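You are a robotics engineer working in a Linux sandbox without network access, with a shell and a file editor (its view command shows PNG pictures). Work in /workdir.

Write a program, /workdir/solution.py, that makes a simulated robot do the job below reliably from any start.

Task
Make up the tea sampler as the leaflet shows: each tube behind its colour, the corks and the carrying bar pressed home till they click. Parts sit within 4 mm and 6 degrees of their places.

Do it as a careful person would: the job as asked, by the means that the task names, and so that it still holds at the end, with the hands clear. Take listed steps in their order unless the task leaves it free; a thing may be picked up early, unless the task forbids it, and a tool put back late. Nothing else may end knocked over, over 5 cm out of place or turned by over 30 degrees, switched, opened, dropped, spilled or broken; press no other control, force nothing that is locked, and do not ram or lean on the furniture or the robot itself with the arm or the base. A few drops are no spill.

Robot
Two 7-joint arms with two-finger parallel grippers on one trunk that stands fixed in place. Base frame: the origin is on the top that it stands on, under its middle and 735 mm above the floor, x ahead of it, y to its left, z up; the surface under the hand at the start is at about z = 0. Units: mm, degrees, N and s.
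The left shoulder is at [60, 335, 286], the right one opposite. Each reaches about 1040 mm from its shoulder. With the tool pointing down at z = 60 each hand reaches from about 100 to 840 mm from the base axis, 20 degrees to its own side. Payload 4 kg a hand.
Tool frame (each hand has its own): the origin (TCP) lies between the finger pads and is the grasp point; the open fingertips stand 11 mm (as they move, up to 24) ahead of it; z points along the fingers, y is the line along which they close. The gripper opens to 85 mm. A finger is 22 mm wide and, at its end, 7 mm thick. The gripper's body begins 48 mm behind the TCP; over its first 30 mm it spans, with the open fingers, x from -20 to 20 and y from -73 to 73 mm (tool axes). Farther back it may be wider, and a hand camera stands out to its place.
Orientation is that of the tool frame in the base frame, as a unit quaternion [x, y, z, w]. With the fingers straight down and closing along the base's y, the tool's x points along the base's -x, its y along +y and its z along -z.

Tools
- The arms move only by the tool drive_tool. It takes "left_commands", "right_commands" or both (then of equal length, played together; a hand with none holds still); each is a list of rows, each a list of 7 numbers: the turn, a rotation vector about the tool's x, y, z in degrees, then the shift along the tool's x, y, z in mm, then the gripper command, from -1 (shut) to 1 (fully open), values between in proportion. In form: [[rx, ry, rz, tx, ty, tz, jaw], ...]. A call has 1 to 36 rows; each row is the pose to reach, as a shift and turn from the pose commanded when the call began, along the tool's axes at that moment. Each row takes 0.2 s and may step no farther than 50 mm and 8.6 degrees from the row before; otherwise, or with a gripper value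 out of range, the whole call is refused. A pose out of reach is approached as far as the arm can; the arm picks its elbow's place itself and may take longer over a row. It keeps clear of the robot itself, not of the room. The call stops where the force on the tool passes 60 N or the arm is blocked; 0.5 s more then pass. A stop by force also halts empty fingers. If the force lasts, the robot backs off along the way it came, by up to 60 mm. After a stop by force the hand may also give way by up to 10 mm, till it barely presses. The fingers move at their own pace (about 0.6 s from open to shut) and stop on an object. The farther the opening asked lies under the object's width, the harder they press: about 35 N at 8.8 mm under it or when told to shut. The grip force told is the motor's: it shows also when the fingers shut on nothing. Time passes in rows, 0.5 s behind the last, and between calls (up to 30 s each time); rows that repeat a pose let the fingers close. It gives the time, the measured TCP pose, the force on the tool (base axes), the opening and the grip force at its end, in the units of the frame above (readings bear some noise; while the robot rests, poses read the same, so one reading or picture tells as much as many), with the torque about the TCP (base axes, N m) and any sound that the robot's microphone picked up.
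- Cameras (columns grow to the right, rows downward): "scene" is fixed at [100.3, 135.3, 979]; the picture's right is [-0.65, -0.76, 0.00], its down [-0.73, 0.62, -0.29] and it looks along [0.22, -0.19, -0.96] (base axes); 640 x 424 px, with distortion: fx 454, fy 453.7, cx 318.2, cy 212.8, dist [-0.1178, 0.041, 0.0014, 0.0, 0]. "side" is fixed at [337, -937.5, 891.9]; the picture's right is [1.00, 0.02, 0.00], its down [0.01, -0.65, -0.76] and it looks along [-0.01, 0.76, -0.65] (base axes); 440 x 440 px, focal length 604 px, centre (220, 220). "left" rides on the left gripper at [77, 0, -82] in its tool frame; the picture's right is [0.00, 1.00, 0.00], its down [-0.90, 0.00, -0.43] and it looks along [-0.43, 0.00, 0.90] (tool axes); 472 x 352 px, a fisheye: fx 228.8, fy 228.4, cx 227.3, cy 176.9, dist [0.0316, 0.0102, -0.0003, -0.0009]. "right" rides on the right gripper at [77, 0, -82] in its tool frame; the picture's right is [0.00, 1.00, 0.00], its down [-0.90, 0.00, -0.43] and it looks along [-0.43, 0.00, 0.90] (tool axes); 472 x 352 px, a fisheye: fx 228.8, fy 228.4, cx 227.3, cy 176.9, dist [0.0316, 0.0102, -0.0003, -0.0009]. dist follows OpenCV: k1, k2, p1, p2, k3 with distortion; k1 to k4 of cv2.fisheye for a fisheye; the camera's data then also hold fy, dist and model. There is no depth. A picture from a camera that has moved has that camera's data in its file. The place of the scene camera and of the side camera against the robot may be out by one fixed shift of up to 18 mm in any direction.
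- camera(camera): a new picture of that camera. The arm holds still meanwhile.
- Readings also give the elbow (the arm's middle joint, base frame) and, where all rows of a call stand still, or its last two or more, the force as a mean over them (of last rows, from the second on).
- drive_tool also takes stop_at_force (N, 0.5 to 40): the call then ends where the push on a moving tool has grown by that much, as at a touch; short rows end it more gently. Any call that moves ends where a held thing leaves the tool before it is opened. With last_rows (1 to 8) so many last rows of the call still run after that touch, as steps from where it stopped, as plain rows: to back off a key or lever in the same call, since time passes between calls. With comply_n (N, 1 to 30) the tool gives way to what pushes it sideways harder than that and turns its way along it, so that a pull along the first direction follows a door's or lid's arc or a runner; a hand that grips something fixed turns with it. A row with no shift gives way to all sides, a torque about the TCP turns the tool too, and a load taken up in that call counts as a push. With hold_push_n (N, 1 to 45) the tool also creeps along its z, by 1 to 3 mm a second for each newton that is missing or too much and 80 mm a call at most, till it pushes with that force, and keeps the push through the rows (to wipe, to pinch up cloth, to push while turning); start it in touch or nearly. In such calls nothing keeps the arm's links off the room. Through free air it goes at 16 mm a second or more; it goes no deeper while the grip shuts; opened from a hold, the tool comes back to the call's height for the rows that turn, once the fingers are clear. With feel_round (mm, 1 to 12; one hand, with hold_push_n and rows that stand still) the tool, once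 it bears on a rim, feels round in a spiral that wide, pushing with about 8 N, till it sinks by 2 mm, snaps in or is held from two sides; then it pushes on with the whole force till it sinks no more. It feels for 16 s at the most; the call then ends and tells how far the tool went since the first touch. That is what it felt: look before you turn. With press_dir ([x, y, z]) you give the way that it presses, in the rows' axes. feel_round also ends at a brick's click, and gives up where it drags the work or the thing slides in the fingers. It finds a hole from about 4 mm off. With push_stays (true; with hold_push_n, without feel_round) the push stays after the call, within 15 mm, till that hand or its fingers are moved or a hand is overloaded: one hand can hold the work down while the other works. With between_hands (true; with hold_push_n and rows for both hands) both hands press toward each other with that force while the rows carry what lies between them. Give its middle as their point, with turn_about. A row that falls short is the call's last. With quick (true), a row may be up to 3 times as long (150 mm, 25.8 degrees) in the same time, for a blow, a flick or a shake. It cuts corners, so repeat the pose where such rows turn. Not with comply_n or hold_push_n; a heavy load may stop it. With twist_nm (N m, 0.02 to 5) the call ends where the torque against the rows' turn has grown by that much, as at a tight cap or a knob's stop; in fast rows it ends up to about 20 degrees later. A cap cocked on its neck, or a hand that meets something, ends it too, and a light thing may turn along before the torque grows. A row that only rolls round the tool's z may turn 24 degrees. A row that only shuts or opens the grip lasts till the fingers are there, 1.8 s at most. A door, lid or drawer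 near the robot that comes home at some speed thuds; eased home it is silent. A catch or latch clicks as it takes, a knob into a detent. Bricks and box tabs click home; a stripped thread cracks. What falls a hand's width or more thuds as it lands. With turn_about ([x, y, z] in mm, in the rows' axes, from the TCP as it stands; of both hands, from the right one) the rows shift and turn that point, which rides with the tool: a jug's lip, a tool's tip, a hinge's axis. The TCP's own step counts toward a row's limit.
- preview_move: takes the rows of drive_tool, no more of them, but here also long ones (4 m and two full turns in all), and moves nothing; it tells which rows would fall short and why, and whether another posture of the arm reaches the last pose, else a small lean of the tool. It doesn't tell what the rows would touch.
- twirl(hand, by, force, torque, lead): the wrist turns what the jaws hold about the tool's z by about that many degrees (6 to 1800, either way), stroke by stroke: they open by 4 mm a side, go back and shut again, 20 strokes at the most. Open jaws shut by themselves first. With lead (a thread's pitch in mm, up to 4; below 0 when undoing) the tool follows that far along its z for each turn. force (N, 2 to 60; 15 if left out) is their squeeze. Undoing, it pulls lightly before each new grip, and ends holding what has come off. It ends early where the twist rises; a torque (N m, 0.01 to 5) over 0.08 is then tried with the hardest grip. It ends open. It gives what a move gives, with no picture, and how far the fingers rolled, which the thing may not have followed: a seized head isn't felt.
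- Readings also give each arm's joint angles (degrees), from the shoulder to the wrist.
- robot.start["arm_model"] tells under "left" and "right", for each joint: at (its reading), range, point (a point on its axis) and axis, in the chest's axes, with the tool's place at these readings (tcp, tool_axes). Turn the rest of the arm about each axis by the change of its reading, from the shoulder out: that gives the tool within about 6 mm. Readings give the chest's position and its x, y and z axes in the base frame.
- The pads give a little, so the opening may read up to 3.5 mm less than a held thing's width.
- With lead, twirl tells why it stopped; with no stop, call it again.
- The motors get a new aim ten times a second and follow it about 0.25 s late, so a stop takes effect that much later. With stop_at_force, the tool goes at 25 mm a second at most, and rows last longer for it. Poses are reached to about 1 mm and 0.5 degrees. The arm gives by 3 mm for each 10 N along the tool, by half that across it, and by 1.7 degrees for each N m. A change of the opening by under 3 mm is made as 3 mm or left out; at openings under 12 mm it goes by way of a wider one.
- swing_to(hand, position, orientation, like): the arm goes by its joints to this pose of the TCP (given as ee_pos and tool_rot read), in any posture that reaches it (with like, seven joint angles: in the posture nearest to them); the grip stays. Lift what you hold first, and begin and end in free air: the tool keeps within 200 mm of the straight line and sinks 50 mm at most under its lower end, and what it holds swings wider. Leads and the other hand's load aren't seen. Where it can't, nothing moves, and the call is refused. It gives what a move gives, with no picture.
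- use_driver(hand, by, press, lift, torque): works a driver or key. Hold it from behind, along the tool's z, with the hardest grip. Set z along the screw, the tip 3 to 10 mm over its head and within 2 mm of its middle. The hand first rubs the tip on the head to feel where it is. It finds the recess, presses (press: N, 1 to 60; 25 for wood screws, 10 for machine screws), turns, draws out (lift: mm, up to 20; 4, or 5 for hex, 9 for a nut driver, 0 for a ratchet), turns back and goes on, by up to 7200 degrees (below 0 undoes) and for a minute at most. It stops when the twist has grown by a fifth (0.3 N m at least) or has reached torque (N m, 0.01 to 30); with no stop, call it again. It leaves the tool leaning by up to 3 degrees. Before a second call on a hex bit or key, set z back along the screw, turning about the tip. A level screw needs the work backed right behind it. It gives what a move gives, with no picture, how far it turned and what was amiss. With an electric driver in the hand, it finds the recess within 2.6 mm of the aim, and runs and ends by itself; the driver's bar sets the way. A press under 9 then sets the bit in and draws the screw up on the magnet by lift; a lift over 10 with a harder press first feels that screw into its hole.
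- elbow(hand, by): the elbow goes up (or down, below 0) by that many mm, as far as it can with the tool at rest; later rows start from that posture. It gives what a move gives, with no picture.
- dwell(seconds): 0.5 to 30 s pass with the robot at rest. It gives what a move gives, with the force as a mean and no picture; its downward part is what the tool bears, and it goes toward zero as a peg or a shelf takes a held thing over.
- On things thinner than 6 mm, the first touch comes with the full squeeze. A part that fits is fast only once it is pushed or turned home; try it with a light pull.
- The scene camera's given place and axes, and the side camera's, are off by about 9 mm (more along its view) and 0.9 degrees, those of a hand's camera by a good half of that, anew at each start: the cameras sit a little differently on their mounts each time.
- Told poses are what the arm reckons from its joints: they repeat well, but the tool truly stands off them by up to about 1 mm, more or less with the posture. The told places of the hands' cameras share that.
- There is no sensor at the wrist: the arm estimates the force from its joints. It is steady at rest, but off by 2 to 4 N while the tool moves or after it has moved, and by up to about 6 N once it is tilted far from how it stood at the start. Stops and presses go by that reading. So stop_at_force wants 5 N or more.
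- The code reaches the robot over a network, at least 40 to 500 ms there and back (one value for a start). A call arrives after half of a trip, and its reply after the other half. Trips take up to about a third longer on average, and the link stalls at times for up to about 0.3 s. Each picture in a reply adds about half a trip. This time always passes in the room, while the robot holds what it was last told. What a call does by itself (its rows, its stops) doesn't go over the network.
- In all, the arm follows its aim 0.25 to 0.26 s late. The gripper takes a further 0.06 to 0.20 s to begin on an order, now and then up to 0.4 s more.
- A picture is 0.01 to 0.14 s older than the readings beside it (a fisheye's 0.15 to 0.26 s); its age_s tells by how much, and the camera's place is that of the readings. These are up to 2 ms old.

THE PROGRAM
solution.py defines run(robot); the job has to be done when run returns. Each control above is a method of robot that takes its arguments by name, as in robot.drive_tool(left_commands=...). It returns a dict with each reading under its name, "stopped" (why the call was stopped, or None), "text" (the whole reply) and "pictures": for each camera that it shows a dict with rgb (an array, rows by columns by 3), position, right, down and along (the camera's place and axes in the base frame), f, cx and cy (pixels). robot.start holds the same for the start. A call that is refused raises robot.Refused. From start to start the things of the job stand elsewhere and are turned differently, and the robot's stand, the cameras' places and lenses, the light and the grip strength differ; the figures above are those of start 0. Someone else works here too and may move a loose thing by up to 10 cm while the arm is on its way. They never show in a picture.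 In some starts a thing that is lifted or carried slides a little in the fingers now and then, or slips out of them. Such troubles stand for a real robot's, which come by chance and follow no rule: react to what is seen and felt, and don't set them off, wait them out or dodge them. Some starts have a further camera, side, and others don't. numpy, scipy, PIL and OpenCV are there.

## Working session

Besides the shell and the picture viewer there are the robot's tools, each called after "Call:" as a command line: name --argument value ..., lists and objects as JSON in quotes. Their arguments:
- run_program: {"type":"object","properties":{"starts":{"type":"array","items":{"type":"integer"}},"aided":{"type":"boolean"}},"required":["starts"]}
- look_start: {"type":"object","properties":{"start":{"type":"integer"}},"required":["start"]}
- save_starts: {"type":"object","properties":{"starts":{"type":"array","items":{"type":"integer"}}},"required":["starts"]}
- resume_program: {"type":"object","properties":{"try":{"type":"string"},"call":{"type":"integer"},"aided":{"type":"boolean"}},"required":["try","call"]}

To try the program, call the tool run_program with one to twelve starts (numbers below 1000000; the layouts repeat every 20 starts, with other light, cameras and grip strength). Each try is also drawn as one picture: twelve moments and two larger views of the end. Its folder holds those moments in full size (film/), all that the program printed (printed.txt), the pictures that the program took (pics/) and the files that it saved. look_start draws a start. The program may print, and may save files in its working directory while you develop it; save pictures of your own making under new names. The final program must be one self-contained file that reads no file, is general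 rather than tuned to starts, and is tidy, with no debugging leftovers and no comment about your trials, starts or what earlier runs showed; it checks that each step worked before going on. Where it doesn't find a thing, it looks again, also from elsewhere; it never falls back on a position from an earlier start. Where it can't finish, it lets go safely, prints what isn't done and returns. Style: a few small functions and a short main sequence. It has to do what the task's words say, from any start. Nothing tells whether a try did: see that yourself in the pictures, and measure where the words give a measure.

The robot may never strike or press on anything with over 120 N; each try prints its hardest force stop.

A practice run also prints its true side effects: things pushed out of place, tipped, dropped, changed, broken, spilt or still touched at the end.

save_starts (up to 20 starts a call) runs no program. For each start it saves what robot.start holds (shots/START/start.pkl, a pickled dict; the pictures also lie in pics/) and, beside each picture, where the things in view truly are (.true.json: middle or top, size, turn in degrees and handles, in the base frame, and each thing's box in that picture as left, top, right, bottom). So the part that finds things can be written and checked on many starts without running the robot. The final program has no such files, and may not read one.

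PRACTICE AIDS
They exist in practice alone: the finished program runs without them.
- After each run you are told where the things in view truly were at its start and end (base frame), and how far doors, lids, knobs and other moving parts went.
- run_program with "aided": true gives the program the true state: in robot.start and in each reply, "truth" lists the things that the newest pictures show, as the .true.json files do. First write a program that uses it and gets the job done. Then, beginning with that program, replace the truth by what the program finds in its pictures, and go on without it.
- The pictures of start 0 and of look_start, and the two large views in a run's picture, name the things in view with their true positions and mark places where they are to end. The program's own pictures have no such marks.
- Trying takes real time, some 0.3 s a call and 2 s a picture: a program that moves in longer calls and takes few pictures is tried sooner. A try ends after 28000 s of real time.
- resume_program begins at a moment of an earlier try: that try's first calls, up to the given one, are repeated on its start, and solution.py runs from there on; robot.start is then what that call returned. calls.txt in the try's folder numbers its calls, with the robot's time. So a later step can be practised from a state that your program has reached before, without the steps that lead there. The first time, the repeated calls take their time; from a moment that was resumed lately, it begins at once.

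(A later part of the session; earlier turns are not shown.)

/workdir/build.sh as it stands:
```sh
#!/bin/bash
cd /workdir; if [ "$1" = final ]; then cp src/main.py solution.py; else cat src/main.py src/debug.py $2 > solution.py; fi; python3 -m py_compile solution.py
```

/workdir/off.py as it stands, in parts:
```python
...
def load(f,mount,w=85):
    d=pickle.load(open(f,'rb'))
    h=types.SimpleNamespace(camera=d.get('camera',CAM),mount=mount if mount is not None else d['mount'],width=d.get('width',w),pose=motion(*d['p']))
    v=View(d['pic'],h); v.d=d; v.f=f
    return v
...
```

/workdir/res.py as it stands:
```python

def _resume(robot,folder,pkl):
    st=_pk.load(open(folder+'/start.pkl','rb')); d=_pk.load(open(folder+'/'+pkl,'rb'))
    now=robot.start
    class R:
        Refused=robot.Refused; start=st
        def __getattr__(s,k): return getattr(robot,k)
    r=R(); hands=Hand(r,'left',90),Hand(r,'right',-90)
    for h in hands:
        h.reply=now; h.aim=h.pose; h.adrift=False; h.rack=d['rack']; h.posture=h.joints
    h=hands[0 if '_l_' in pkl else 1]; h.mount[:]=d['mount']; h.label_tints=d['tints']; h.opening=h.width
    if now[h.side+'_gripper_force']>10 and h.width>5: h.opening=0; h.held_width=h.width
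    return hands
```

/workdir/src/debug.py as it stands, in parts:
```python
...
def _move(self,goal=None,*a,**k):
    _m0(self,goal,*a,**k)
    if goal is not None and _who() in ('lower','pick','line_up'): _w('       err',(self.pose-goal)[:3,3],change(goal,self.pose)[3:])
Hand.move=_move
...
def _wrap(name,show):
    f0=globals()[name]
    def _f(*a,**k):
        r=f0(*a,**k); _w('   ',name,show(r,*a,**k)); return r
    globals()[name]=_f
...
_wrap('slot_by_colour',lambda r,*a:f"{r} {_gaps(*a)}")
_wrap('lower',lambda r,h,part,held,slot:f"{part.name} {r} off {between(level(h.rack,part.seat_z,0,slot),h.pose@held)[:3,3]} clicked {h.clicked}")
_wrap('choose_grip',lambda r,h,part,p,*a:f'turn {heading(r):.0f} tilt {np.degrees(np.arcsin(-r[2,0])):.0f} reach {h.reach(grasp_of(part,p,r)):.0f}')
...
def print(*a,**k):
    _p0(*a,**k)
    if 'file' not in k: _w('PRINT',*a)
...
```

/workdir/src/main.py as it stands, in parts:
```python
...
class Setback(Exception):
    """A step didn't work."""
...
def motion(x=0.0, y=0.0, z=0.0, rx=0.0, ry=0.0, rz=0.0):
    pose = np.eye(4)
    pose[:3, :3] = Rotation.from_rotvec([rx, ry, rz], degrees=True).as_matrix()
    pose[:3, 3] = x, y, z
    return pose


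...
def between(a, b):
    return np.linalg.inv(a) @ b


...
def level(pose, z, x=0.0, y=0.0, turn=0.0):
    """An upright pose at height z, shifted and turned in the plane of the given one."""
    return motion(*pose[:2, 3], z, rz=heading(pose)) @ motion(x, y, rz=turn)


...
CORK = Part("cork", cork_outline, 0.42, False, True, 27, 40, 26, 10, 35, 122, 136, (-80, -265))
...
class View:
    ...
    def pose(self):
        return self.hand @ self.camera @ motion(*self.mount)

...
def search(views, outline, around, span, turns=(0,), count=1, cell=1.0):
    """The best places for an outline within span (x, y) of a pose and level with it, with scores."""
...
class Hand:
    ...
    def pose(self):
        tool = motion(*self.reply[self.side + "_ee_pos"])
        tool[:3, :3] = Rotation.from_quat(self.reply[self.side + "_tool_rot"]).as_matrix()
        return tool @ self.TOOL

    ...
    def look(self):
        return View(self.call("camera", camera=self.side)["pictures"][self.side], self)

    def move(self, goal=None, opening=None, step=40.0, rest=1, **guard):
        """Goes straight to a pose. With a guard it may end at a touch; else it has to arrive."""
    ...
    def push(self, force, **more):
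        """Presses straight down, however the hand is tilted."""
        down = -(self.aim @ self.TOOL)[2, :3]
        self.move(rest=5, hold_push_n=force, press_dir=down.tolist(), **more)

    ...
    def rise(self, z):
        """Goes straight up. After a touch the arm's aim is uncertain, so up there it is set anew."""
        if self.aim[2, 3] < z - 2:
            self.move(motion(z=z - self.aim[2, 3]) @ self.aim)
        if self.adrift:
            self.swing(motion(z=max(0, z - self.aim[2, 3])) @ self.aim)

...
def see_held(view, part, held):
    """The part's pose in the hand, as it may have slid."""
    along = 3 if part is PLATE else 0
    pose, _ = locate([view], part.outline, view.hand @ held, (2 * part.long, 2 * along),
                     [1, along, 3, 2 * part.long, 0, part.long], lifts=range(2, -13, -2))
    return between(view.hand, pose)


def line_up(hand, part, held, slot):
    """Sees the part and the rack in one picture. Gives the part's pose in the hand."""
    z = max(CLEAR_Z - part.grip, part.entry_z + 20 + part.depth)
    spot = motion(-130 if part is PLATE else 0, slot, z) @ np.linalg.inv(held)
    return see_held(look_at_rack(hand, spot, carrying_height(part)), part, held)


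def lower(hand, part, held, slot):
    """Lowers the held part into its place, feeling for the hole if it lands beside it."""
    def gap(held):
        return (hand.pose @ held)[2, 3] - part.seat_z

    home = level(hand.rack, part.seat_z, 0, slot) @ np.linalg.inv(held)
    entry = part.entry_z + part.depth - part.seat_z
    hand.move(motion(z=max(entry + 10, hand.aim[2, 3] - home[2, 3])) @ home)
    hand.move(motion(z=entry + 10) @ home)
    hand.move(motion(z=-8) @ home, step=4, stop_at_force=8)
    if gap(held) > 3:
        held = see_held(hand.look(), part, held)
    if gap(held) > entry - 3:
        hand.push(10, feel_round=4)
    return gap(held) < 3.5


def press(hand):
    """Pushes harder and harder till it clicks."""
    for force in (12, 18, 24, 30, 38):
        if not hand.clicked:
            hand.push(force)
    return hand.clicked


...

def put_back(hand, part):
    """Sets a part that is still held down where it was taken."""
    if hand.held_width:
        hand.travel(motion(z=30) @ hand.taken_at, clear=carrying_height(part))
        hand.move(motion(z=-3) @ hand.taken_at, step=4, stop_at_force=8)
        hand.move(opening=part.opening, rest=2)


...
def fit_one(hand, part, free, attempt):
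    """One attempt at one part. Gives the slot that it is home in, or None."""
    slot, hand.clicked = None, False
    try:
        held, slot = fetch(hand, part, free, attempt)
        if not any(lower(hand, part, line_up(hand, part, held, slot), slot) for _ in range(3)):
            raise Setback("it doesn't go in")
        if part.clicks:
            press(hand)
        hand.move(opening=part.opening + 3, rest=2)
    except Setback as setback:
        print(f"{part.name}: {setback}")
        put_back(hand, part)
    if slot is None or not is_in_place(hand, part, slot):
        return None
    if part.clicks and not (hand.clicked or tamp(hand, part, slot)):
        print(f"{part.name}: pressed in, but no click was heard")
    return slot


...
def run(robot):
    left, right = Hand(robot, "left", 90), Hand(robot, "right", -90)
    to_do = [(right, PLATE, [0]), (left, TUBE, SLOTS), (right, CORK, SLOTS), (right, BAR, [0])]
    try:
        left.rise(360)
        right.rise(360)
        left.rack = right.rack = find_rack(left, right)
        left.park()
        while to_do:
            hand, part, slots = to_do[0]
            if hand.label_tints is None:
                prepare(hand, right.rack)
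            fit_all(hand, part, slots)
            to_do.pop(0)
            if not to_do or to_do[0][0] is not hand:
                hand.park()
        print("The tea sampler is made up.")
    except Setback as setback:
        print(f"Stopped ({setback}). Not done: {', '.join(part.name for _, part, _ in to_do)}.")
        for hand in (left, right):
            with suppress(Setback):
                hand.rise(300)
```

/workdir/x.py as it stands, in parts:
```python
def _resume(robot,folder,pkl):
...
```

View /workdir/v/a.png

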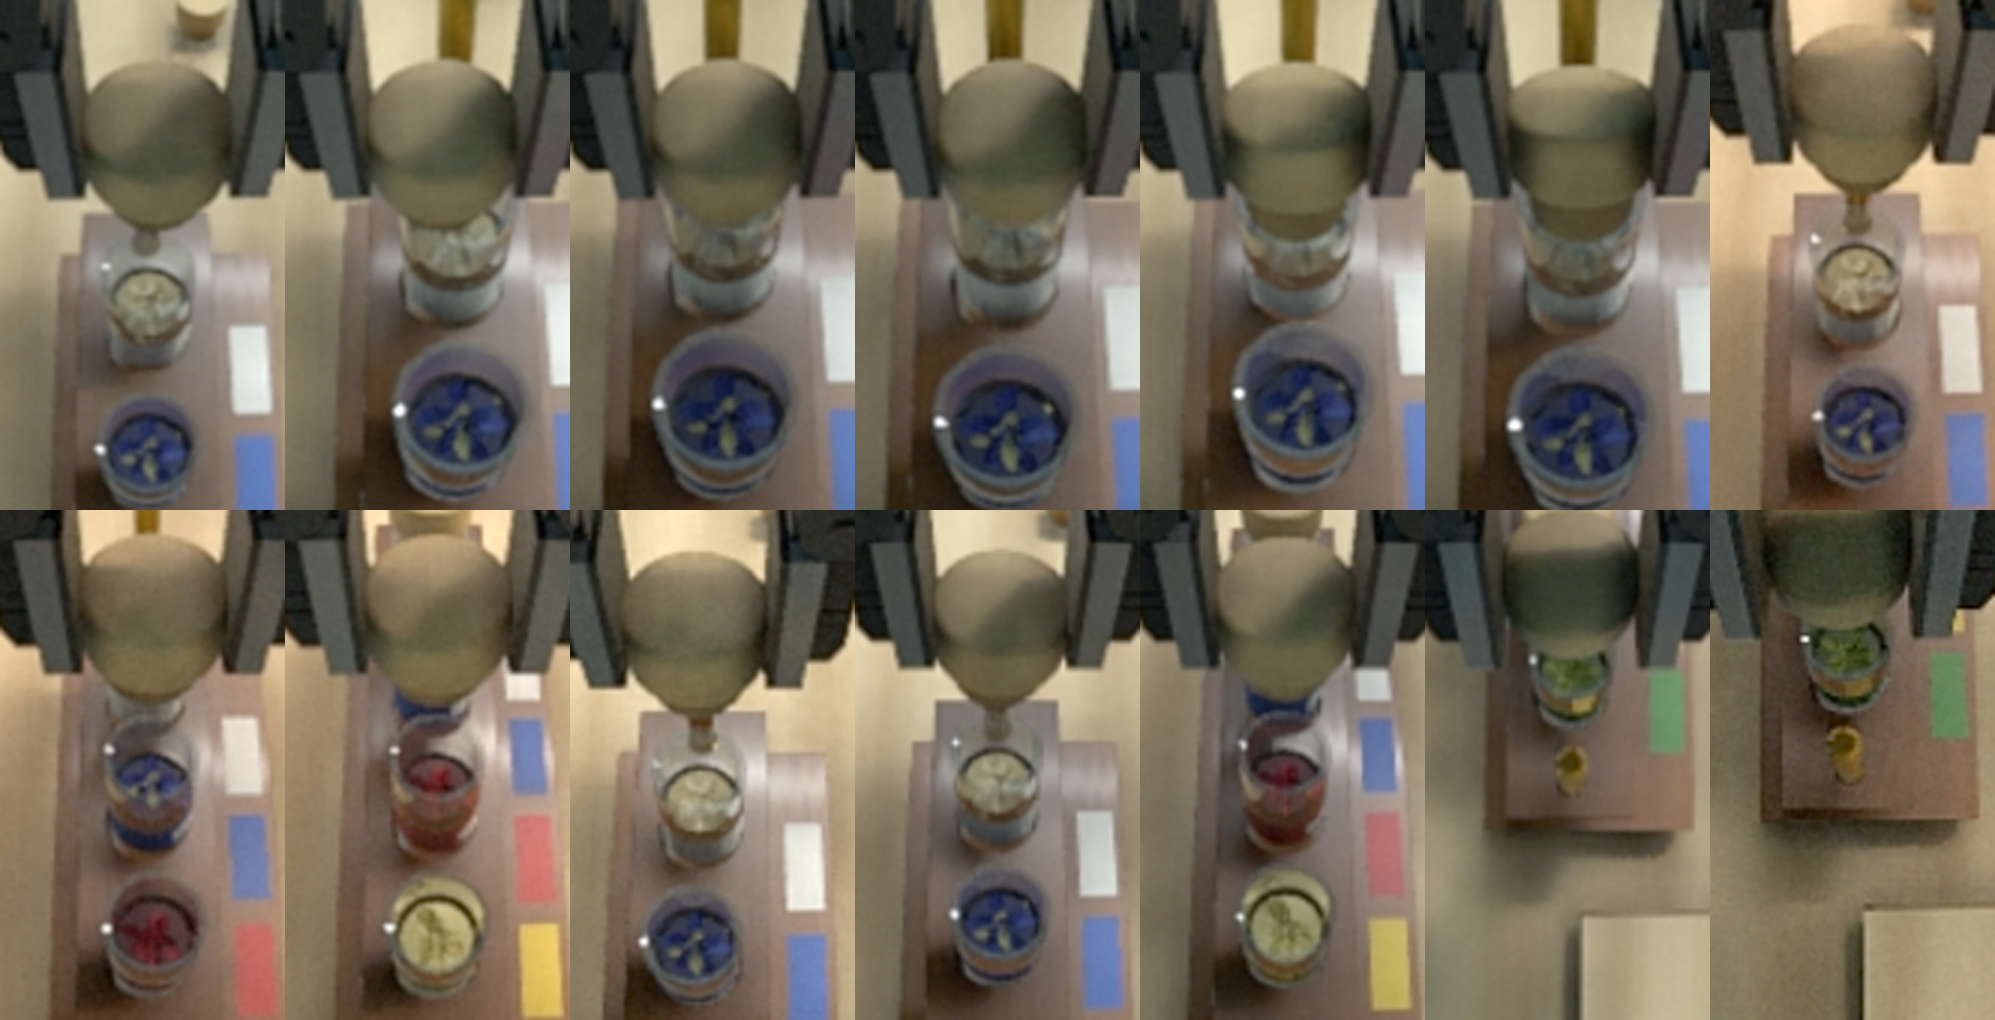

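```bash
cd /workdir && cat > al.py <<'E'
import sys,re,glob,pickle,numpy as np
np.set_printoptions(precision=1,suppress=True,linewidth=170,sign=' ')
E=[];names=['white','blue','red','yellow','green']
for run in sys.argv[1:]:
    L=open(run+'/log.txt').read().split('\n'); out=[]
    for i,l in enumerate(L):
        m=re.search(r'PIC (\d+_r_line_up)',l)
        if not m or 'cork' not in L[i+2]: continue
        rack=np.array(L[i+1].split('[')[1].split(']')[0].split(),float)
        est=np.array(L[i+2].split('[')[1].split(']')[0].split(),float)
        T=pickle.load(open(f'{run}/{m[1]}.pkl','rb'))['truth']
        if not T: continue
        c=max((t for t in T if t['name']=='cork'),key=lambda t:t['centre'][2])
        ts=[t for t in T if 'tube' in t['name']]
        t=min(ts,key=lambda t:abs(t['centre'][1]-rack[1]-43*round((c['centre'][1]-rack[1])/43)))
        k=round((t['centre'][1]-rack[1])/43)
        slot=rack[:2]+43*k*np.array([-np.sin(np.radians(rack[2])),1])
        a=np.array(c['centre'][:2])-est[:2]; b=np.array(t['centre'][:2])-slot
        E.append(np.r_[a,b,a-b]); out.append(f'{a}{b}')
    print(run,*out)
E=np.array(E); print(len(E),'cork, tube, rel: mean',E.mean(0).round(2).tolist(),'sd',E.std(0).round(2).tolist())
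E
python3 al.py runs/012* runs/013_start{0,5,9,11}
```

```text
runs/012_start0 [-0.5  0. ][-0.1 -0.9] [-0.5  0.8][ 0.  -0.8] [-0.3  0.1][ 0.6 -0.8] [-0.3  0.1][-0.2 -1. ] [-0.2 -0.1][ 0.8 -1.1]
runs/012_start8 [ 0.7 -0.6][-1.1 -0.9] [ 0.4 -1. ][-0.9  0.2] [ 0.2 -1.3][-0.6 -1. ] [ 0.2 -0.1][ 0.1 -1.2] [ 0.4 -0.7][-0.3 -1.3]
runs/013_start0 [-0.7  0. ][ 1.1 -0.9] [-0.6  0.3][-0.9 -0.7] [-0.4  0.2][-1.1 -0.8] [-0.8  0.4][-0.2 -0.9] [-0.5  0. ][-0.1 -0.3]
runs/013_start5 [ 0.  0.][-1.1 -0.3] [-0.1 -1.4][ 0.2 -0.3] [ 0.7 -1.4][ 0.2 -1.3] [ 0.4 -0.2][ 0.2 -0.5] [ 0.   0.7][ 0.1 -0.3]
runs/013_start9 [ 0.4  0.6][-0.2 -1.7] [-0.2  0.6][-0.2 -1.5] [-0.1 -1.1][ 0.7 -0.6] [-0.4 -0.1][ 0.8 -0.7] [ 0.1 -1. ][ 0.8 -0.7]
runs/013_start11 [ 0.2  0.6][ 0.1 -0.5] [ 0.4 -0.6][-0.9  0.3] [ 0.1  0.5][ 0.  -0.7] [-0.2  0.7][ 0.1  0.6] [-0.2 -0.1][ 0.3 -0.5]
30 cork, tube, rel: mean [-0.07, -0.14, -0.05, -0.7, -0.02, 0.56] sd [0.4, 0.65, 0.6, 0.49, 0.8, 0.83]
```

```bash
cd /workdir && grep -B1 "stop_at_force" runs/016_start9/log.txt | grep "^#" | tail -16 | cut -c1-100; cat > x1.py <<'E'

def run(robot):
    left,hand=_resume(robot,'/workdir/runs/013_start9','049_r_line_up.pkl')
    held=see_held(hand.look(),CORK,between(hand.pose,motion(369.6,-39.5,190)))
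    hand.adrift=True
    for dx,dy in [(0,-1.3),(0,-3.7)]:
        home=level(hand.rack,136,dx,-86+dy)@np.linalg.inv(held)
        hand.rise(180)
        hand.move(motion(z=16)@home)
        for z in (14,12,11,10,9,8,7,5,3):
            hand.move(motion(z=z)@home,step=1,rest=2,stop_at_force=12)
            p=hand.pose@held
            v=hand.look(); T=_truth[0]
            c=min((t for t in T if t['name']=='cork'),key=lambda t:-t['centre'][2]); t=[t for t in T if 'white' in t['name']]
            print(dy,z,'gap',round(p[2,3]-136,1),p[:2,3],hand.reply['right_contact_force'],hand.reply['right_wrist_torque'],bool(hand.reply['stopped']),c['centre'],c['tilt'],[(k['centre'][:2],k['tilt']) for k in t])
            if hand.reply['stopped']: break
E
cat res.py x1.py > x.py; ./build.sh dev x.py
```

```text
#52 303.0 r run   [368.9, -40.2, 162.9] F [0.1, 1.6, 0.3] w 26.9 31.6 el [ 261 -274  651] j 17 30 -3
#53 305.5 r run  {'stop_at_force': 6} [369.5, -39.3, 158.2] F [1.7, 1.5, 0.2] w 26.9 32.0 el [ 264 -
#57 308.3 r run   [370.0, -40.2, 163.2] F [1.4, -0.1, 0.9] w 26.9 31.8 el [ 261 -274  651] j 17 30 -
#58 311.2 r run  {'stop_at_force': 6} [370.3, -40.4, 152.0] F [1.2, -0.2, 0.8] w 26.9 31.4 el [ 267 
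#61 313.2 r run   [370.5, -40.2, 163.0] F [0.5, 0.1, 0.8] w 26.9 31.5 el [ 261 -274  651] j 17 30 -3
#62 316.4 r run  {'stop_at_force': 6} [370.8, -40.1, 151.7] F [0.3, 0.4, 0.5] w 26.9 31.8 el [ 267 -
#65 318.4 r run   [370.6, -41.7, 162.8] F [1.0, 0.4, -0.3] w 26.9 31.6 el [ 261 -274  651] j 17 30 -
#66 321.3 r run  {'stop_at_force': 6} [371.6, -41.3, 152.0] F [1.1, 0.2, -0.9] w 26.9 32.0 el [ 266 
#69 323.3 r run   [370.8, -41.5, 163.1] F [0.4, 0.2, 0.6] w 26.9 31.4 el [ 260 -274  652] j 17 30 -3
#70 326.3 r run  {'stop_at_force': 6} [371.4, -41.6, 152.1] F [-0.8, -0.4, 0.1] w 26.9 32.2 el [ 266
#73 328.2 r run   [370.8, -42.8, 162.9] F [0.8, 0.6, -1.0] w 26.9 32.2 el [ 260 -275  652] j 17 30 -
#74 331.2 r run  {'stop_at_force': 6} [370.9, -42.2, 152.2] F [1.5, -0.2, 0.0] w 26.9 31.9 el [ 265 
#77 333.2 r run   [370.4, -42.6, 162.9] F [1.8, 0.2, 0.4] w 26.9 31.5 el [ 259 -274  652] j 18 30 -3
#78 336.1 r run  {'stop_at_force': 6} [371.2, -42.5, 151.9] F [1.6, 0.5, -0.3] w 26.9 31.2 el [ 265 
#81 338.1 r run   [371.0, -43.5, 162.9] F [1.4, 1.4, 1.5] w 26.9 31.8 el [ 259 -274  652] j 17 30 -3
#82 341.1 r run  {'stop_at_force': 6} [370.3, -43.2, 152.1] F [1.1, -0.2, 1.8] w 26.9 31.9 el [ 264 
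```

Call:
resume_program --try "013_start9" --call 183 --aided true

```text
start 9: the program ran to its end; ended at 275 s after 41 calls; force stops 0; side effects: cork is still touched; picture: runs/017_start9/film.png
truly, at the start (base frame, mm): hole plate middle [261.0, 46.0, 21.0], turned -90.0 degrees; green tea tube middle [241.0, 246.0, 57.0], turned -90.0 degrees; yellow tea tube middle [241.0, 366.0, 57.0], turned -90.0 degrees; red tea tube middle [341.0, 276.0, 57.0], turned -90.0 degrees; blue tea tube middle [241.0, 306.0, 57.0], turned -90.0 degrees; white tea tube middle [341.0, 336.0, 57.0], turned -90.0 degrees; cork middle [251.0, -154.0, 22.0], turned -90.0 degrees; cork middle [259.0, -214.0, 22.0], turned -33.0 degrees; cork middle [251.0, -274.0, 22.0], turned -90.0 degrees; cork middle [331.0, -184.0, 22.0], turned -90.0 degrees; cork middle [341.0, -235.0, 22.0], turned -87.0 degrees; carrying bar middle [191.0, 46.0, 26.0], turned -90.0 degrees; sampler leaflet middle [566.0, -74.0, 133.0], turned -90.0 degrees; sampler rack middle [364.0, 46.0, 79.0], turned -90.0 degrees; sampler work board middle [301.0, 46.0, 16.0], turned -90.0 degrees
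truly, at the end (base frame, mm): hole plate middle [371.0, 45.0, 71.0], turned -90.0 degrees; green tea tube middle [371.0, 131.0, 75.0], turned -78.0 degrees; yellow tea tube middle [371.0, 88.0, 75.0], turned -90.0 degrees; red tea tube middle [372.0, 45.0, 75.0], turned -90.0 degrees; blue tea tube middle [371.0, 3.0, 75.0], turned -90.0 degrees; white tea tube middle [371.0, -41.0, 75.0], turned -81.0 degrees; cork middle [251.0, -154.0, 22.0], turned -90.0 degrees; cork middle [259.0, -214.0, 22.0], turned -33.0 degrees; cork middle [251.0, -274.0, 22.0], turned -90.0 degrees; cork middle [371.0, -42.0, 127.0], turned -90.0 degrees; cork middle [341.0, -235.0, 22.0], turned -87.0 degrees; carrying bar middle [191.0, 46.0, 26.0], turned -90.0 degrees; sampler rack middle [364.0, 46.0, 79.0], turned -90.0 degrees; sampler leaflet middle [566.0, -74.0, 133.0], turned -90.0 degrees; sampler work board middle [301.0, 46.0, 16.0], turned -90.0 degrees
-1.3 14 gap 13.9 [371.3 -40.5] [1.5, 1.5, 1.0] [-0.33, 0.11, 0.03] False [371.0, -40.0, 138.0] 0 [([371.0, -41.0], 0)]
-1.3 12 gap 11.6 [371.1 -40.6] [1.5, 1.5, 0.9] [-0.19, 0.13, 0.11] False [371.0, -40.0, 136.0] 0 [([371.0, -41.0], 0)]
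-1.3 11 gap 10.8 [371.1 -40.5] [1.2, 1.7, 0.9] [-0.13, 0.2, 0.13] False [371.0, -40.0, 135.0] 0 [([371.0, -41.0], 0)]
-1.3 10 gap 9.7 [371.1 -40.6] [1.0, 1.7, 0.7] [-0.14, 0.09, 0.15] False [371.0, -40.0, 134.0] 0 [([371.0, -41.0], 0)]
-1.3 9 gap 8.5 [371.  -40.6] [1.4, 1.8, 0.4] [-0.09, 0.22, 0.13] False [371.0, -40.0, 133.0] 0 [([371.0, -41.0], 0)]
-1.3 8 gap 7.5 [371.1 -40.7] [1.7, 1.8, 0.2] [-0.14, 0.26, 0.14] False [371.0, -40.0, 132.0] 0 [([371.0, -41.0], 0)]
-1.3 7 gap 6.5 [371.  -40.5] [1.7, 1.9, 0.5] [-0.29, 0.22, 0.21] False [371.0, -40.0, 131.0] 0 [([371.0, -41.0], 0)]
-1.3 5 gap 5.6 [371.  -40.5] [1.5, 1.8, 0.5] [-0.27, 0.16, 0.21] False [371.0, -40.0, 130.0] 0 [([371.0, -41.0], 0)]
-1.3 3 gap 3.2 [370.6 -41. ] [1.2, 1.8, 0.8] [-0.16, 0.36, 0.28] False [371.0, -41.0, 127.0] 0 [([371.0, -41.0], 0)]
-3.7 14 gap 14.0 [370.3 -42.8] [1.9, -0.3, 0.7] [0.17, 0.22, -0.04] False [370.0, -43.0, 138.0] 0 [([371.0, -41.0], 0)]
-3.7 12 gap 11.5 [370.6 -42.9] [2.2, -0.4, 0.2] [0.14, 0.33, 0.27] False [371.0, -42.0, 136.0] 0 [([371.0, -41.0], 0)]
-3.7 11 gap 10.6 [370.7 -42.9] [2.0, 0.0, 0.3] [0.15, 0.18, 0.18] False [371.0, -42.0, 135.0] 0 [([371.0, -41.0], 0)]
-3.7 10 gap 9.5 [370.7 -42.6] [2.6, 0.5, 0.9] [-0.06, 0.23, 0.2] False [371.0, -42.0, 134.0] 0 [([371.0, -41.0], 0)]
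-3.7 9 gap 9.6 [370.8 -42.6] [2.6, 0.5, 0.9] [-0.03, 0.22, 0.21] False [371.0, -42.0, 134.0] 0 [([371.0, -41.0], 0)]
-3.7 8 gap 8.5 [370.7 -42.7] [2.0, 0.5, 1.3] [-0.05, 0.18, 0.18] False [371.0, -42.0, 133.0] 0 [([371.0, -41.0], 0)]
-3.7 7 gap 7.4 [370.7 -42.8] [1.8, 0.2, 1.2] [-0.02, 0.21, 0.12] False [371.0, -42.0, 132.0] 0 [([371.0, -41.0], 1)]
-3.7 5 gap 5.4 [370.7 -42.7] [1.8, 0.7, 1.0] [-0.12, 0.34, 0.2] False [371.0, -42.0, 129.0] 0 [([371.0, -41.0], 1)]
-3.7 3 gap 3.2 [370.9 -42.7] [1.7, 0.6, 1.0] [-0.06, 0.18, 0.17] False [371.0, -42.0, 127.0] 0 [([371.0, -41.0], 1)]
```

```bash
cd /workdir && sed -i 's/for dx,dy in \[(0,-1.3),(0,-3.7)\]/for dx,dy in [(0,0.0),(0,0.6),(0,1.2)]/; s/for z in (14,12,11,10,9,8,7,5,3)/for z in (14,11,9,7,5,3)/' x1.py; cat res.py x1.py > x.py; ./build.sh dev x.py
```

```text
(no output)
```

Call:
resume_program --try "013_start9" --call 183 --aided true

```text
start 9: the program ran to its end; ended at 280 s after 43 calls; force stops 0; side effects: cork is still touched; cork does not stay where it was left; picture: runs/018_start9/film.png
truly, at the start (base frame, mm): hole plate middle [261.0, 46.0, 21.0], turned -90.0 degrees; green tea tube middle [241.0, 246.0, 57.0], turned -90.0 degrees; yellow tea tube middle [241.0, 366.0, 57.0], turned -90.0 degrees; red tea tube middle [341.0, 276.0, 57.0], turned -90.0 degrees; blue tea tube middle [241.0, 306.0, 57.0], turned -90.0 degrees; white tea tube middle [341.0, 336.0, 57.0], turned -90.0 degrees; cork middle [251.0, -154.0, 22.0], turned -90.0 degrees; cork middle [259.0, -214.0, 22.0], turned -33.0 degrees; cork middle [251.0, -274.0, 22.0], turned -90.0 degrees; cork middle [331.0, -184.0, 22.0], turned -90.0 degrees; cork middle [341.0, -235.0, 22.0], turned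 -87.0 degrees; carrying bar middle [191.0, 46.0, 26.0], turned -90.0 degrees; sampler leaflet middle [566.0, -74.0, 133.0], turned -90.0 degrees; sampler rack middle [364.0, 46.0, 79.0], turned -90.0 degrees; sampler work board middle [301.0, 46.0, 16.0], turned -90.0 degrees
truly, at the end (base frame, mm): hole plate middle [371.0, 46.0, 71.0], turned -90.0 degrees; green tea tube middle [371.0, 131.0, 75.0], turned -79.0 degrees; yellow tea tube middle [371.0, 88.0, 75.0], turned -90.0 degrees; red tea tube middle [372.0, 45.0, 75.0], turned -90.0 degrees; blue tea tube middle [371.0, 3.0, 75.0], turned -90.0 degrees; white tea tube middle [371.0, -40.0, 75.0], turned -80.0 degrees; cork middle [251.0, -154.0, 22.0], turned -90.0 degrees; cork middle [259.0, -214.0, 22.0], turned -33.0 degrees; cork middle [251.0, -274.0, 22.0], turned -90.0 degrees; cork middle [373.0, -35.0, 135.0], turned -90.0 degrees; cork middle [341.0, -235.0, 22.0], turned -87.0 degrees; carrying bar middle [191.0, 46.0, 26.0], turned -90.0 degrees; sampler rack middle [364.0, 46.0, 79.0], turned -90.0 degrees; sampler leaflet middle [566.0, -74.0, 133.0], turned -90.0 degrees; sampler work board middle [301.0, 46.0, 16.0], turned -90.0 degrees
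0.0 14 gap 14.3 [371.2 -39.5] [1.2, 0.3, 1.3] [-0.16, 0.17, 0.05] False [371.0, -39.0, 138.0] 0 [([371.0, -41.0], 0)]
0.0 11 gap 10.8 [371.  -39.6] [0.8, 1.0, 0.8] [-0.18, 0.14, 0.07] False [371.0, -39.0, 135.0] 0 [([371.0, -41.0], 0)]
0.0 9 gap 9.0 [371.  -39.6] [0.4, 1.0, 0.5] [-0.05, 0.04, 0.1] False [371.0, -39.0, 133.0] 0 [([371.0, -41.0], 0)]
0.0 7 gap 6.7 [371.3 -39.5] [1.1, 0.8, 1.0] [0.01, 0.04, 0.0] False [371.0, -39.0, 131.0] 0 [([371.0, -40.0], 1)]
0.0 5 gap 5.7 [371.1 -39.4] [1.3, 0.8, 1.1] [0.03, 0.03, 0.15] False [371.0, -39.0, 130.0] 0 [([371.0, -40.0], 1)]
0.0 3 gap 3.2 [371.3 -39.6] [1.2, 0.6, 0.6] [-0.12, 0.26, 0.13] False [371.0, -39.0, 127.0] 0 [([371.0, -40.0], 1)]
0.6 14 gap 14.4 [370.9 -38.8] [0.8, 0.2, 0.2] [0.04, 0.02, 0.07] False [371.0, -38.0, 138.0] 0 [([371.0, -41.0], 0)]
0.6 11 gap 11.0 [370.7 -38.7] [0.9, 1.4, -0.1] [-0.13, 0.06, 0.21] False [371.0, -38.0, 135.0] 0 [([371.0, -41.0], 0)]
0.6 9 gap 10.8 [370.7  -37.87] [1.0, 1.3, 4.2] [-0.01, 0.09, 0.15] False [371.0, -37.0, 135.0] 0 [([371.0, -40.0], 1)]
0.6 7 gap 10.7 [370.9  -37.94] [0.4, 1.3, 7.8] [0.04, 0.08, 0.2] False [371.0, -37.0, 135.0] 0 [([371.0, -40.0], 1)]
0.6 5 gap 4.9 [371.2 -38.7] [0.5, 0.7, 0.7] [-0.06, 0.31, 0.23] False [371.0, -38.0, 129.0] 17 [([371.0, -39.0], 3)]
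0.6 3 gap 4.8 [371.71 -38.38] [0.5, 0.2, 4.7] [-0.12, 0.28, 0.26] False [372.0, -38.0, 129.0] 17 [([371.0, -38.0], 3)]
1.2 14 gap 13.7 [370.7 -38.2] [1.4, 0.0, 1.1] [0.14, 0.19, 0.2] False [371.0, -37.0, 138.0] 17 [([370.0, -41.0], 0)]
1.2 11 gap 11.1 [370.6 -38. ] [1.1, 0.2, 1.1] [0.07, 0.23, 0.07] False [371.0, -37.0, 135.0] 17 [([370.0, -41.0], 0)]
1.2 9 gap 10.9 [370.94 -37.78] [1.8, 0.3, 5.3] [-0.06, 0.2, 0.21] False [371.0, -37.0, 135.0] 17 [([370.0, -41.0], 0)]
1.2 7 gap 10.8 [371.76 -37.37] [1.3, 0.3, 8.7] [-0.03, 0.08, 0.18] False [372.0, -36.0, 135.0] 17 [([370.0, -41.0], 1)]
1.2 5 gap 10.4 [372.31 -36.22] [1.8, 0.2, 12.3] [-0.05, 0.05, 0.03] False [372.0, -35.0, 135.0] 18 [([371.0, -40.0], 2)]
1.2 3 gap 10.3 [372.59 -36.11] [1.2, 0.1, 14.6] [-0.03, 0.23, -0.05] False [373.0, -35.0, 135.0] 18 [([371.0, -40.0], 2)]
```

```bash
cd /workdir && python3 - <<'E'
s=open('src/main.py').read()
old=s[s.index('def lower('):s.index('def press(')]
new='''def enter(hand, part, held, place):
    """Sets the held part's foot gently into the hole at a place. Tells whether it went in."""
    mouth = level(place, part.entry_z + part.depth) @ np.linalg.inv(held)
    hand.rise(mouth[2, 3] + 10)
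    hand.move(motion(z=hand.aim[2, 3] - mouth[2, 3]) @ mouth)
    hand.move(motion(z=9) @ mouth, step=5, stop_at_force=8)
    if not hand.adrift:
        hand.move(motion(z=-5) @ mouth, step=0.8, stop_at_force=5)
    if hand.adrift and part.long:
        held = see_held(hand.look(), part, held)
        if abs((hand.pose @ held)[2, 3] - part.entry_z - part.depth) < 3:
            hand.push(10, feel_round=4)
    return (hand.pose @ held)[2, 3] < part.entry_z + part.depth - 3


def insert(hand, part, held, slot):
    """Lowers the held part to its seat. Where it lands on the rim, it tries again a little beside."""
    for x, y in ((0, 0), (0, -1.5), (0, 1.5), (-1.5, 0), (1.5, 0), (0, -3), (0, 3)):
        held = line_up(hand, part, held, slot)
        if enter(hand, part, held, level(hand.rack, 0, x, slot + y)):
            hand.move(motion(z=part.seat_z - 8 - (hand.aim @ held)[2, 3]) @ hand.aim, step=4, stop_at_force=8)
            if (hand.pose @ held)[2, 3] > part.seat_z + 3:
                held = see_held(hand.look(), part, held)
            if (hand.pose @ held)[2, 3] < part.seat_z + 4:
                return
    raise Setback("it doesn't go in")


'''
s=s.replace(old,new)
s=s.replace('''        if not any(lower(hand, part, line_up(hand, part, held, slot), slot) for _ in range(3)):
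            raise Setback("it doesn't go in")
''','''        insert(hand, part, held, slot)
''')
s=s.replace('''        put_back(hand, part)
    if slot''','''        with suppress(Setback):
            put_back(hand, part)
    if slot''')
open('src/main.py','w').write(s)
d=open('src/debug.py').read()
i=d.index("_wrap('lower'"); j=d.index('\n',i)
d=d[:i]+'''_wrap('enter',lambda r,h,part,held,place:f"{part.name} {r} off {between(level(place,part.entry_z+part.depth),h.pose@held)[:3,3]} clicked {h.clicked}")'''+d[j:]
d=d.replace("in ('lower','pick','line_up')","in ('enter',)")
open('src/debug.py','w').write(d)
E
./build.sh dev
cat > summ.py <<'E'
import sys,re
for run in sys.argv[1:]:
    L=open(run+'/log.txt').read().split('\n')
    ev=[]
    for l in L:
        if l.startswith('PRINT') and 'made up' not in l: ev.append(l[6:70])
        elif ' enter ' in l and not l.startswith('#') and ' False off' in l: ev.append('RIM '+l.split('enter ')[1].split(' False')[0]+l.split('off')[1].split('clicked')[0].replace('  ',' '))
        elif 'see_held' in l and not l.startswith('#'):
            v=[float(x) for x in l.split('[')[1].split(']')[0].split()]
            if abs(v[2])>2.2 or max(map(abs,v))>2.5: ev.append('SLID '+l.split('see_held ')[1].split(' slid')[0]+str([round(x,1) for x in v]))
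        elif 'press False' in l: ev.append('NOCLICK')
        elif 'is_in_place' in l and l.endswith('False'): ev.append(l.strip())
        elif 'calibrate False' in l: ev.append('CALFAIL')
        elif l.startswith('#') and ('thud' in l or 'left the tool' in l or 'out of reach' in l or 'blocked' in l or 'passed' in l): ev.append(' '.join(l.split()[:4])+' '+l[l.index('[',l.index(' j ')):][:70])
        elif l.startswith('#') and ' refind_rack ' in l and 'PIC' not in l: ev.append('REFIND')
    print(run.split('/')[-1],'|'.join(ev))
E
```

```text
(no output)
```

Call:
run_program --starts '[9,16,6,17,2,4]' --aided true

```text
start 9: the program ran to its end; ended at 507 s after 340 calls; force stops 0; side effects: none; picture: runs/019_start9/film.png
truly, at the start (base frame, mm): hole plate middle [261.0, 46.0, 21.0], turned -90.0 degrees; green tea tube middle [241.0, 246.0, 57.0], turned -90.0 degrees; yellow tea tube middle [241.0, 366.0, 57.0], turned -90.0 degrees; red tea tube middle [341.0, 276.0, 57.0], turned -90.0 degrees; blue tea tube middle [241.0, 306.0, 57.0], turned -90.0 degrees; white tea tube middle [341.0, 336.0, 57.0], turned -90.0 degrees; cork middle [251.0, -154.0, 22.0], turned -90.0 degrees; cork middle [259.0, -214.0, 22.0], turned -33.0 degrees; cork middle [251.0, -274.0, 22.0], turned -90.0 degrees; cork middle [331.0, -184.0, 22.0], turned -90.0 degrees; cork middle [341.0, -235.0, 22.0], turned -87.0 degrees; carrying bar middle [191.0, 46.0, 26.0], turned -90.0 degrees; sampler leaflet middle [566.0, -74.0, 133.0], turned -90.0 degrees; sampler rack middle [364.0, 46.0, 79.0], turned -90.0 degrees; sampler work board middle [301.0, 46.0, 16.0], turned -90.0 degrees
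truly, at the end (base frame, mm): hole plate middle [371.0, 46.0, 71.0], turned -90.0 degrees; green tea tube middle [371.0, 132.0, 75.0], turned -89.0 degrees; yellow tea tube middle [372.0, 89.0, 75.0], turned -90.0 degrees; red tea tube middle [371.0, 46.0, 75.0], turned -90.0 degrees; blue tea tube middle [371.0, 3.0, 75.0], turned -90.0 degrees; white tea tube middle [372.0, -40.0, 75.0], turned -90.0 degrees; cork middle [371.0, 3.0, 123.0], turned -90.0 degrees; cork middle [372.0, 89.0, 123.0], turned -94.0 degrees; cork middle [371.0, 132.0, 123.0], turned -150.0 degrees; cork middle [372.0, -40.0, 123.0], turned -90.0 degrees; cork middle [371.0, 46.0, 123.0], turned -87.0 degrees; carrying bar middle [371.0, 46.0, 147.0], turned -90.0 degrees; sampler leaflet middle [566.0, -74.0, 133.0], turned -90.0 degrees; sampler work board middle [301.0, 46.0, 16.0], turned -90.0 degrees; sampler rack middle [364.0, 46.0, 79.0], turned -90.0 degrees
The tea sampler is made up.

start 16: the program ran to its end; ended at 655 s after 338 calls; force stops 0; side effects: none; picture: runs/019_start16/film.png
truly, at the start (base frame, mm): hole plate middle [311.0, -104.0, 21.0], turned -90.0 degrees; green tea tube middle [291.0, 96.0, 57.0], turned -90.0 degrees; yellow tea tube middle [291.0, 216.0, 57.0], turned -90.0 degrees; red tea tube middle [391.0, 126.0, 57.0], turned -90.0 degrees; blue tea tube middle [291.0, 156.0, 57.0], turned -90.0 degrees; white tea tube middle [391.0, 186.0, 57.0], turned -90.0 degrees; cork middle [297.0, -316.0, 22.0], turned 103.0 degrees; cork middle [301.0, -364.0, 22.0], turned -90.0 degrees; cork middle [301.0, -424.0, 22.0], turned -90.0 degrees; cork middle [381.0, -334.0, 22.0], turned -90.0 degrees; cork middle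 [381.0, -394.0, 22.0], turned -90.0 degrees; carrying bar middle [241.0, -104.0, 26.0], turned -90.0 degrees; sampler leaflet middle [616.0, -224.0, 133.0], turned -90.0 degrees; sampler rack middle [413.0, -104.0, 79.0], turned -90.0 degrees; sampler work board middle [351.0, -104.0, 16.0], turned -90.0 degrees
truly, at the end (base frame, mm): hole plate middle [421.0, -104.0, 71.0], turned -90.0 degrees; green tea tube middle [422.0, -18.0, 75.0], turned -90.0 degrees; yellow tea tube middle [422.0, -61.0, 75.0], turned -90.0 degrees; red tea tube middle [421.0, -104.0, 75.0], turned -90.0 degrees; blue tea tube middle [422.0, -147.0, 75.0], turned -90.0 degrees; white tea tube middle [422.0, -190.0, 75.0], turned -90.0 degrees; cork middle [422.0, -147.0, 123.0], turned 74.0 degrees; cork middle [422.0, -61.0, 123.0], turned -90.0 degrees; cork middle [422.0, -18.0, 123.0], turned -90.0 degrees; cork middle [422.0, -190.0, 123.0], turned -90.0 degrees; cork middle [421.0, -104.0, 123.0], turned -90.0 degrees; carrying bar middle [421.0, -104.0, 147.0], turned -90.0 degrees; sampler leaflet middle [616.0, -224.0, 133.0], turned -90.0 degrees; sampler work board middle [351.0, -104.0, 16.0], turned -90.0 degrees; sampler rack middle [414.0, -104.0, 79.0], turned -90.0 degrees
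The tea sampler is made up.

start 6: the program ran to its end; ended at 530 s after 338 calls; force stops 0; side effects: none; picture: runs/019_start6/film.png
truly, at the start (base frame, mm): hole plate middle [311.0, -54.0, 21.0], turned -90.0 degrees; green tea tube middle [291.0, 146.0, 57.0], turned -90.0 degrees; yellow tea tube middle [291.0, 266.0, 57.0], turned -90.0 degrees; red tea tube middle [391.0, 176.0, 57.0], turned -90.0 degrees; blue tea tube middle [291.0, 206.0, 57.0], turned -90.0 degrees; white tea tube middle [391.0, 236.0, 57.0], turned -90.0 degrees; cork middle [301.0, -254.0, 22.0], turned -90.0 degrees; cork middle [316.0, -316.0, 22.0], turned -94.0 degrees; cork middle [301.0, -374.0, 22.0], turned -90.0 degrees; cork middle [378.0, -295.0, 22.0], turned 24.0 degrees; cork middle [381.0, -344.0, 22.0], turned -90.0 degrees; carrying bar middle [241.0, -54.0, 26.0], turned -90.0 degrees; sampler rack middle [413.0, -54.0, 79.0], turned -90.0 degrees; sampler work board middle [351.0, -54.0, 16.0], turned -90.0 degrees; sampler leaflet middle [622.0, -205.0, 133.0], turned -91.0 degrees
truly, at the end (base frame, mm): hole plate middle [421.0, -53.0, 71.0], turned -90.0 degrees; green tea tube middle [422.0, 33.0, 75.0], turned -90.0 degrees; yellow tea tube middle [422.0, -11.0, 75.0], turned -91.0 degrees; red tea tube middle [422.0, -53.0, 75.0], turned -90.0 degrees; blue tea tube middle [422.0, -97.0, 75.0], turned -90.0 degrees; white tea tube middle [422.0, -140.0, 75.0], turned -90.0 degrees; cork middle [422.0, -140.0, 123.0], turned -90.0 degrees; cork middle [422.0, -11.0, 123.0], turned -95.0 degrees; cork middle [422.0, 33.0, 123.0], turned -90.0 degrees; cork middle [422.0, -97.0, 123.0], turned 25.0 degrees; cork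 middle [422.0, -53.0, 123.0], turned -90.0 degrees; carrying bar middle [421.0, -54.0, 147.0], turned -90.0 degrees; sampler leaflet middle [622.0, -205.0, 133.0], turned -91.0 degrees; sampler work board middle [351.0, -54.0, 16.0], turned -90.0 degrees; sampler rack middle [414.0, -54.0, 79.0], turned -90.0 degrees
The tea sampler is made up.

start 17: the program ran to its end; ended at 154 s after 101 calls; force stops 0; side effects: none; picture: runs/019_start17/film.png
truly, at the start (base frame, mm): hole plate middle [311.0, -54.0, 21.0], turned -90.0 degrees; green tea tube middle [291.0, 146.0, 57.0], turned -90.0 degrees; yellow tea tube middle [291.0, 266.0, 57.0], turned -90.0 degrees; red tea tube middle [391.0, 176.0, 57.0], turned -90.0 degrees; blue tea tube middle [291.0, 206.0, 57.0], turned -90.0 degrees; white tea tube middle [391.0, 236.0, 57.0], turned -90.0 degrees; cork middle [301.0, -254.0, 22.0], turned -90.0 degrees; cork middle [301.0, -314.0, 22.0], turned -90.0 degrees; cork middle [319.0, -392.0, 22.0], turned 149.0 degrees; cork middle [397.0, -282.0, 22.0], turned 87.0 degrees; cork middle [388.0, -356.0, 22.0], turned -132.0 degrees; carrying bar middle [241.0, -54.0, 26.0], turned -90.0 degrees; sampler rack middle [413.0, -54.0, 79.0], turned -90.0 degrees; sampler leaflet middle [629.0, -171.0, 133.0], turned -89.0 degrees; sampler work board middle [351.0, -54.0, 16.0], turned -90.0 degrees
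truly, at the end (base frame, mm): hole plate middle [339.0, -54.0, 20.0], turned -90.0 degrees; green tea tube middle [291.0, 146.0, 57.0], turned -90.0 degrees; yellow tea tube middle [291.0, 266.0, 57.0], turned -90.0 degrees; red tea tube middle [391.0, 176.0, 57.0], turned -90.0 degrees; blue tea tube middle [291.0, 206.0, 57.0], turned -90.0 degrees; white tea tube middle [391.0, 236.0, 57.0], turned -90.0 degrees; cork middle [301.0, -254.0, 22.0], turned -90.0 degrees; cork middle [301.0, -314.0, 22.0], turned -90.0 degrees; cork middle [319.0, -392.0, 22.0], turned 149.0 degrees; cork middle [397.0, -282.0, 22.0], turned 87.0 degrees; cork middle [388.0, -356.0, 22.0], turned -132.0 degrees; carrying bar middle [241.0, -54.0, 26.0], turned -90.0 degrees; sampler rack middle [414.0, -54.0, 79.0], turned -90.0 degrees; sampler work board middle [351.0, -54.0, 16.0], turned -90.0 degrees; sampler leaflet middle [629.0, -171.0, 133.0], turned -89.0 degrees
hole plate: it slipped from the fingers
hole plate: the fingers didn't get down to it
hole plate: the fingers didn't get down to it
hole plate: the fingers didn't get down to it
hole plate: the fingers didn't get down to it
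hole plate: the fingers didn't get down to it
Stopped (no success with the hole plate). Not done: hole plate, tube, cork, carrying bar.

start 2: the program ran to its end; ended at 574 s after 355 calls; force stops 0; side effects: none; picture: runs/019_start2/film.png
truly, at the start (base frame, mm): hole plate middle [289.0, -1.0, 21.0], turned 91.0 degrees; green tea tube middle [291.0, 196.0, 57.0], turned -90.0 degrees; yellow tea tube middle [291.0, 316.0, 57.0], turned -90.0 degrees; red tea tube middle [391.0, 226.0, 57.0], turned -90.0 degrees; blue tea tube middle [291.0, 256.0, 57.0], turned -90.0 degrees; white tea tube middle [391.0, 286.0, 57.0], turned -90.0 degrees; cork middle [301.0, -204.0, 22.0], turned -90.0 degrees; cork middle [301.0, -264.0, 22.0], turned -90.0 degrees; cork middle [295.0, -309.0, 22.0], turned 176.0 degrees; cork middle [381.0, -234.0, 22.0], turned -90.0 degrees; cork middle [381.0, -294.0, 22.0], turned -90.0 degrees; carrying bar middle [241.0, -4.0, 26.0], turned -90.0 degrees; sampler leaflet middle [617.0, -142.0, 133.0], turned -90.0 degrees; sampler rack middle [413.0, -4.0, 79.0], turned -90.0 degrees; sampler work board middle [351.0, -4.0, 16.0], turned -90.0 degrees
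truly, at the end (base frame, mm): hole plate middle [422.0, -3.0, 71.0], turned 90.0 degrees; green tea tube middle [422.0, 82.0, 75.0], turned -90.0 degrees; yellow tea tube middle [422.0, 39.0, 75.0], turned -90.0 degrees; red tea tube middle [422.0, -4.0, 75.0], turned -90.0 degrees; blue tea tube middle [421.0, -47.0, 75.0], turned -90.0 degrees; white tea tube middle [421.0, -90.0, 75.0], turned -90.0 degrees; cork middle [422.0, -4.0, 123.0], turned -90.0 degrees; cork middle [421.0, -90.0, 123.0], turned -90.0 degrees; cork middle [422.0, 82.0, 123.0], turned 117.0 degrees; cork middle [421.0, -47.0, 123.0], turned -90.0 degrees; cork middle [422.0, 39.0, 123.0], turned -90.0 degrees; carrying bar middle [421.0, -4.0, 147.0], turned -90.0 degrees; sampler leaflet middle [617.0, -142.0, 133.0], turned -90.0 degrees; sampler work board middle [351.0, -4.0, 16.0], turned -90.0 degrees; sampler rack middle [414.0, -4.0, 79.0], turned -90.0 degrees
cork: none is in sight
The tea sampler is made up.

start 4: the program ran to its end; ended at 510 s after 339 calls; force stops 0; side effects: none; picture: runs/019_start4/film.png
truly, at the start (base frame, mm): hole plate middle [311.0, -4.0, 21.0], turned -90.0 degrees; green tea tube middle [291.0, 196.0, 57.0], turned -90.0 degrees; yellow tea tube middle [291.0, 316.0, 57.0], turned -90.0 degrees; red tea tube middle [391.0, 226.0, 57.0], turned -90.0 degrees; blue tea tube middle [291.0, 256.0, 57.0], turned -90.0 degrees; white tea tube middle [391.0, 286.0, 57.0], turned -90.0 degrees; cork middle [305.0, -213.0, 22.0], turned 85.0 degrees; cork middle [301.0, -264.0, 22.0], turned -90.0 degrees; cork middle [301.0, -324.0, 22.0], turned -90.0 degrees; cork middle [376.0, -223.0, 22.0], turned 115.0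 degrees; cork middle [381.0, -294.0, 22.0], turned -90.0 degrees; carrying bar middle [241.0, -4.0, 26.0], turned -90.0 degrees; sampler leaflet middle [615.0, -144.0, 133.0], turned -90.0 degrees; sampler work board middle [351.0, -4.0, 16.0], turned -90.0 degrees; sampler rack middle [413.0, -4.0, 79.0], turned -90.0 degrees
truly, at the end (base frame, mm): hole plate middle [422.0, -3.0, 71.0], turned -90.0 degrees; green tea tube middle [422.0, 82.0, 75.0], turned -90.0 degrees; yellow tea tube middle [421.0, 39.0, 75.0], turned -90.0 degrees; red tea tube middle [422.0, -4.0, 75.0], turned -90.0 degrees; blue tea tube middle [422.0, -47.0, 75.0], turned -90.0 degrees; white tea tube middle [421.0, -90.0, 75.0], turned -90.0 degrees; cork middle [422.0, -47.0, 123.0], turned 84.0 degrees; cork middle [422.0, -4.0, 123.0], turned -90.0 degrees; cork middle [422.0, 82.0, 123.0], turned -90.0 degrees; cork middle [421.0, -90.0, 123.0], turned 116.0 degrees; cork middle [421.0, 39.0, 123.0], turned -90.0 degrees; carrying bar middle [421.0, -4.0, 147.0], turned -90.0 degrees; sampler leaflet middle [615.0, -144.0, 133.0], turned -90.0 degrees; sampler work board middle [351.0, -4.0, 16.0], turned -90.0 degrees; sampler rack middle [414.0, -4.0, 79.0], turned -90.0 degrees
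The tea sampler is made up.
```

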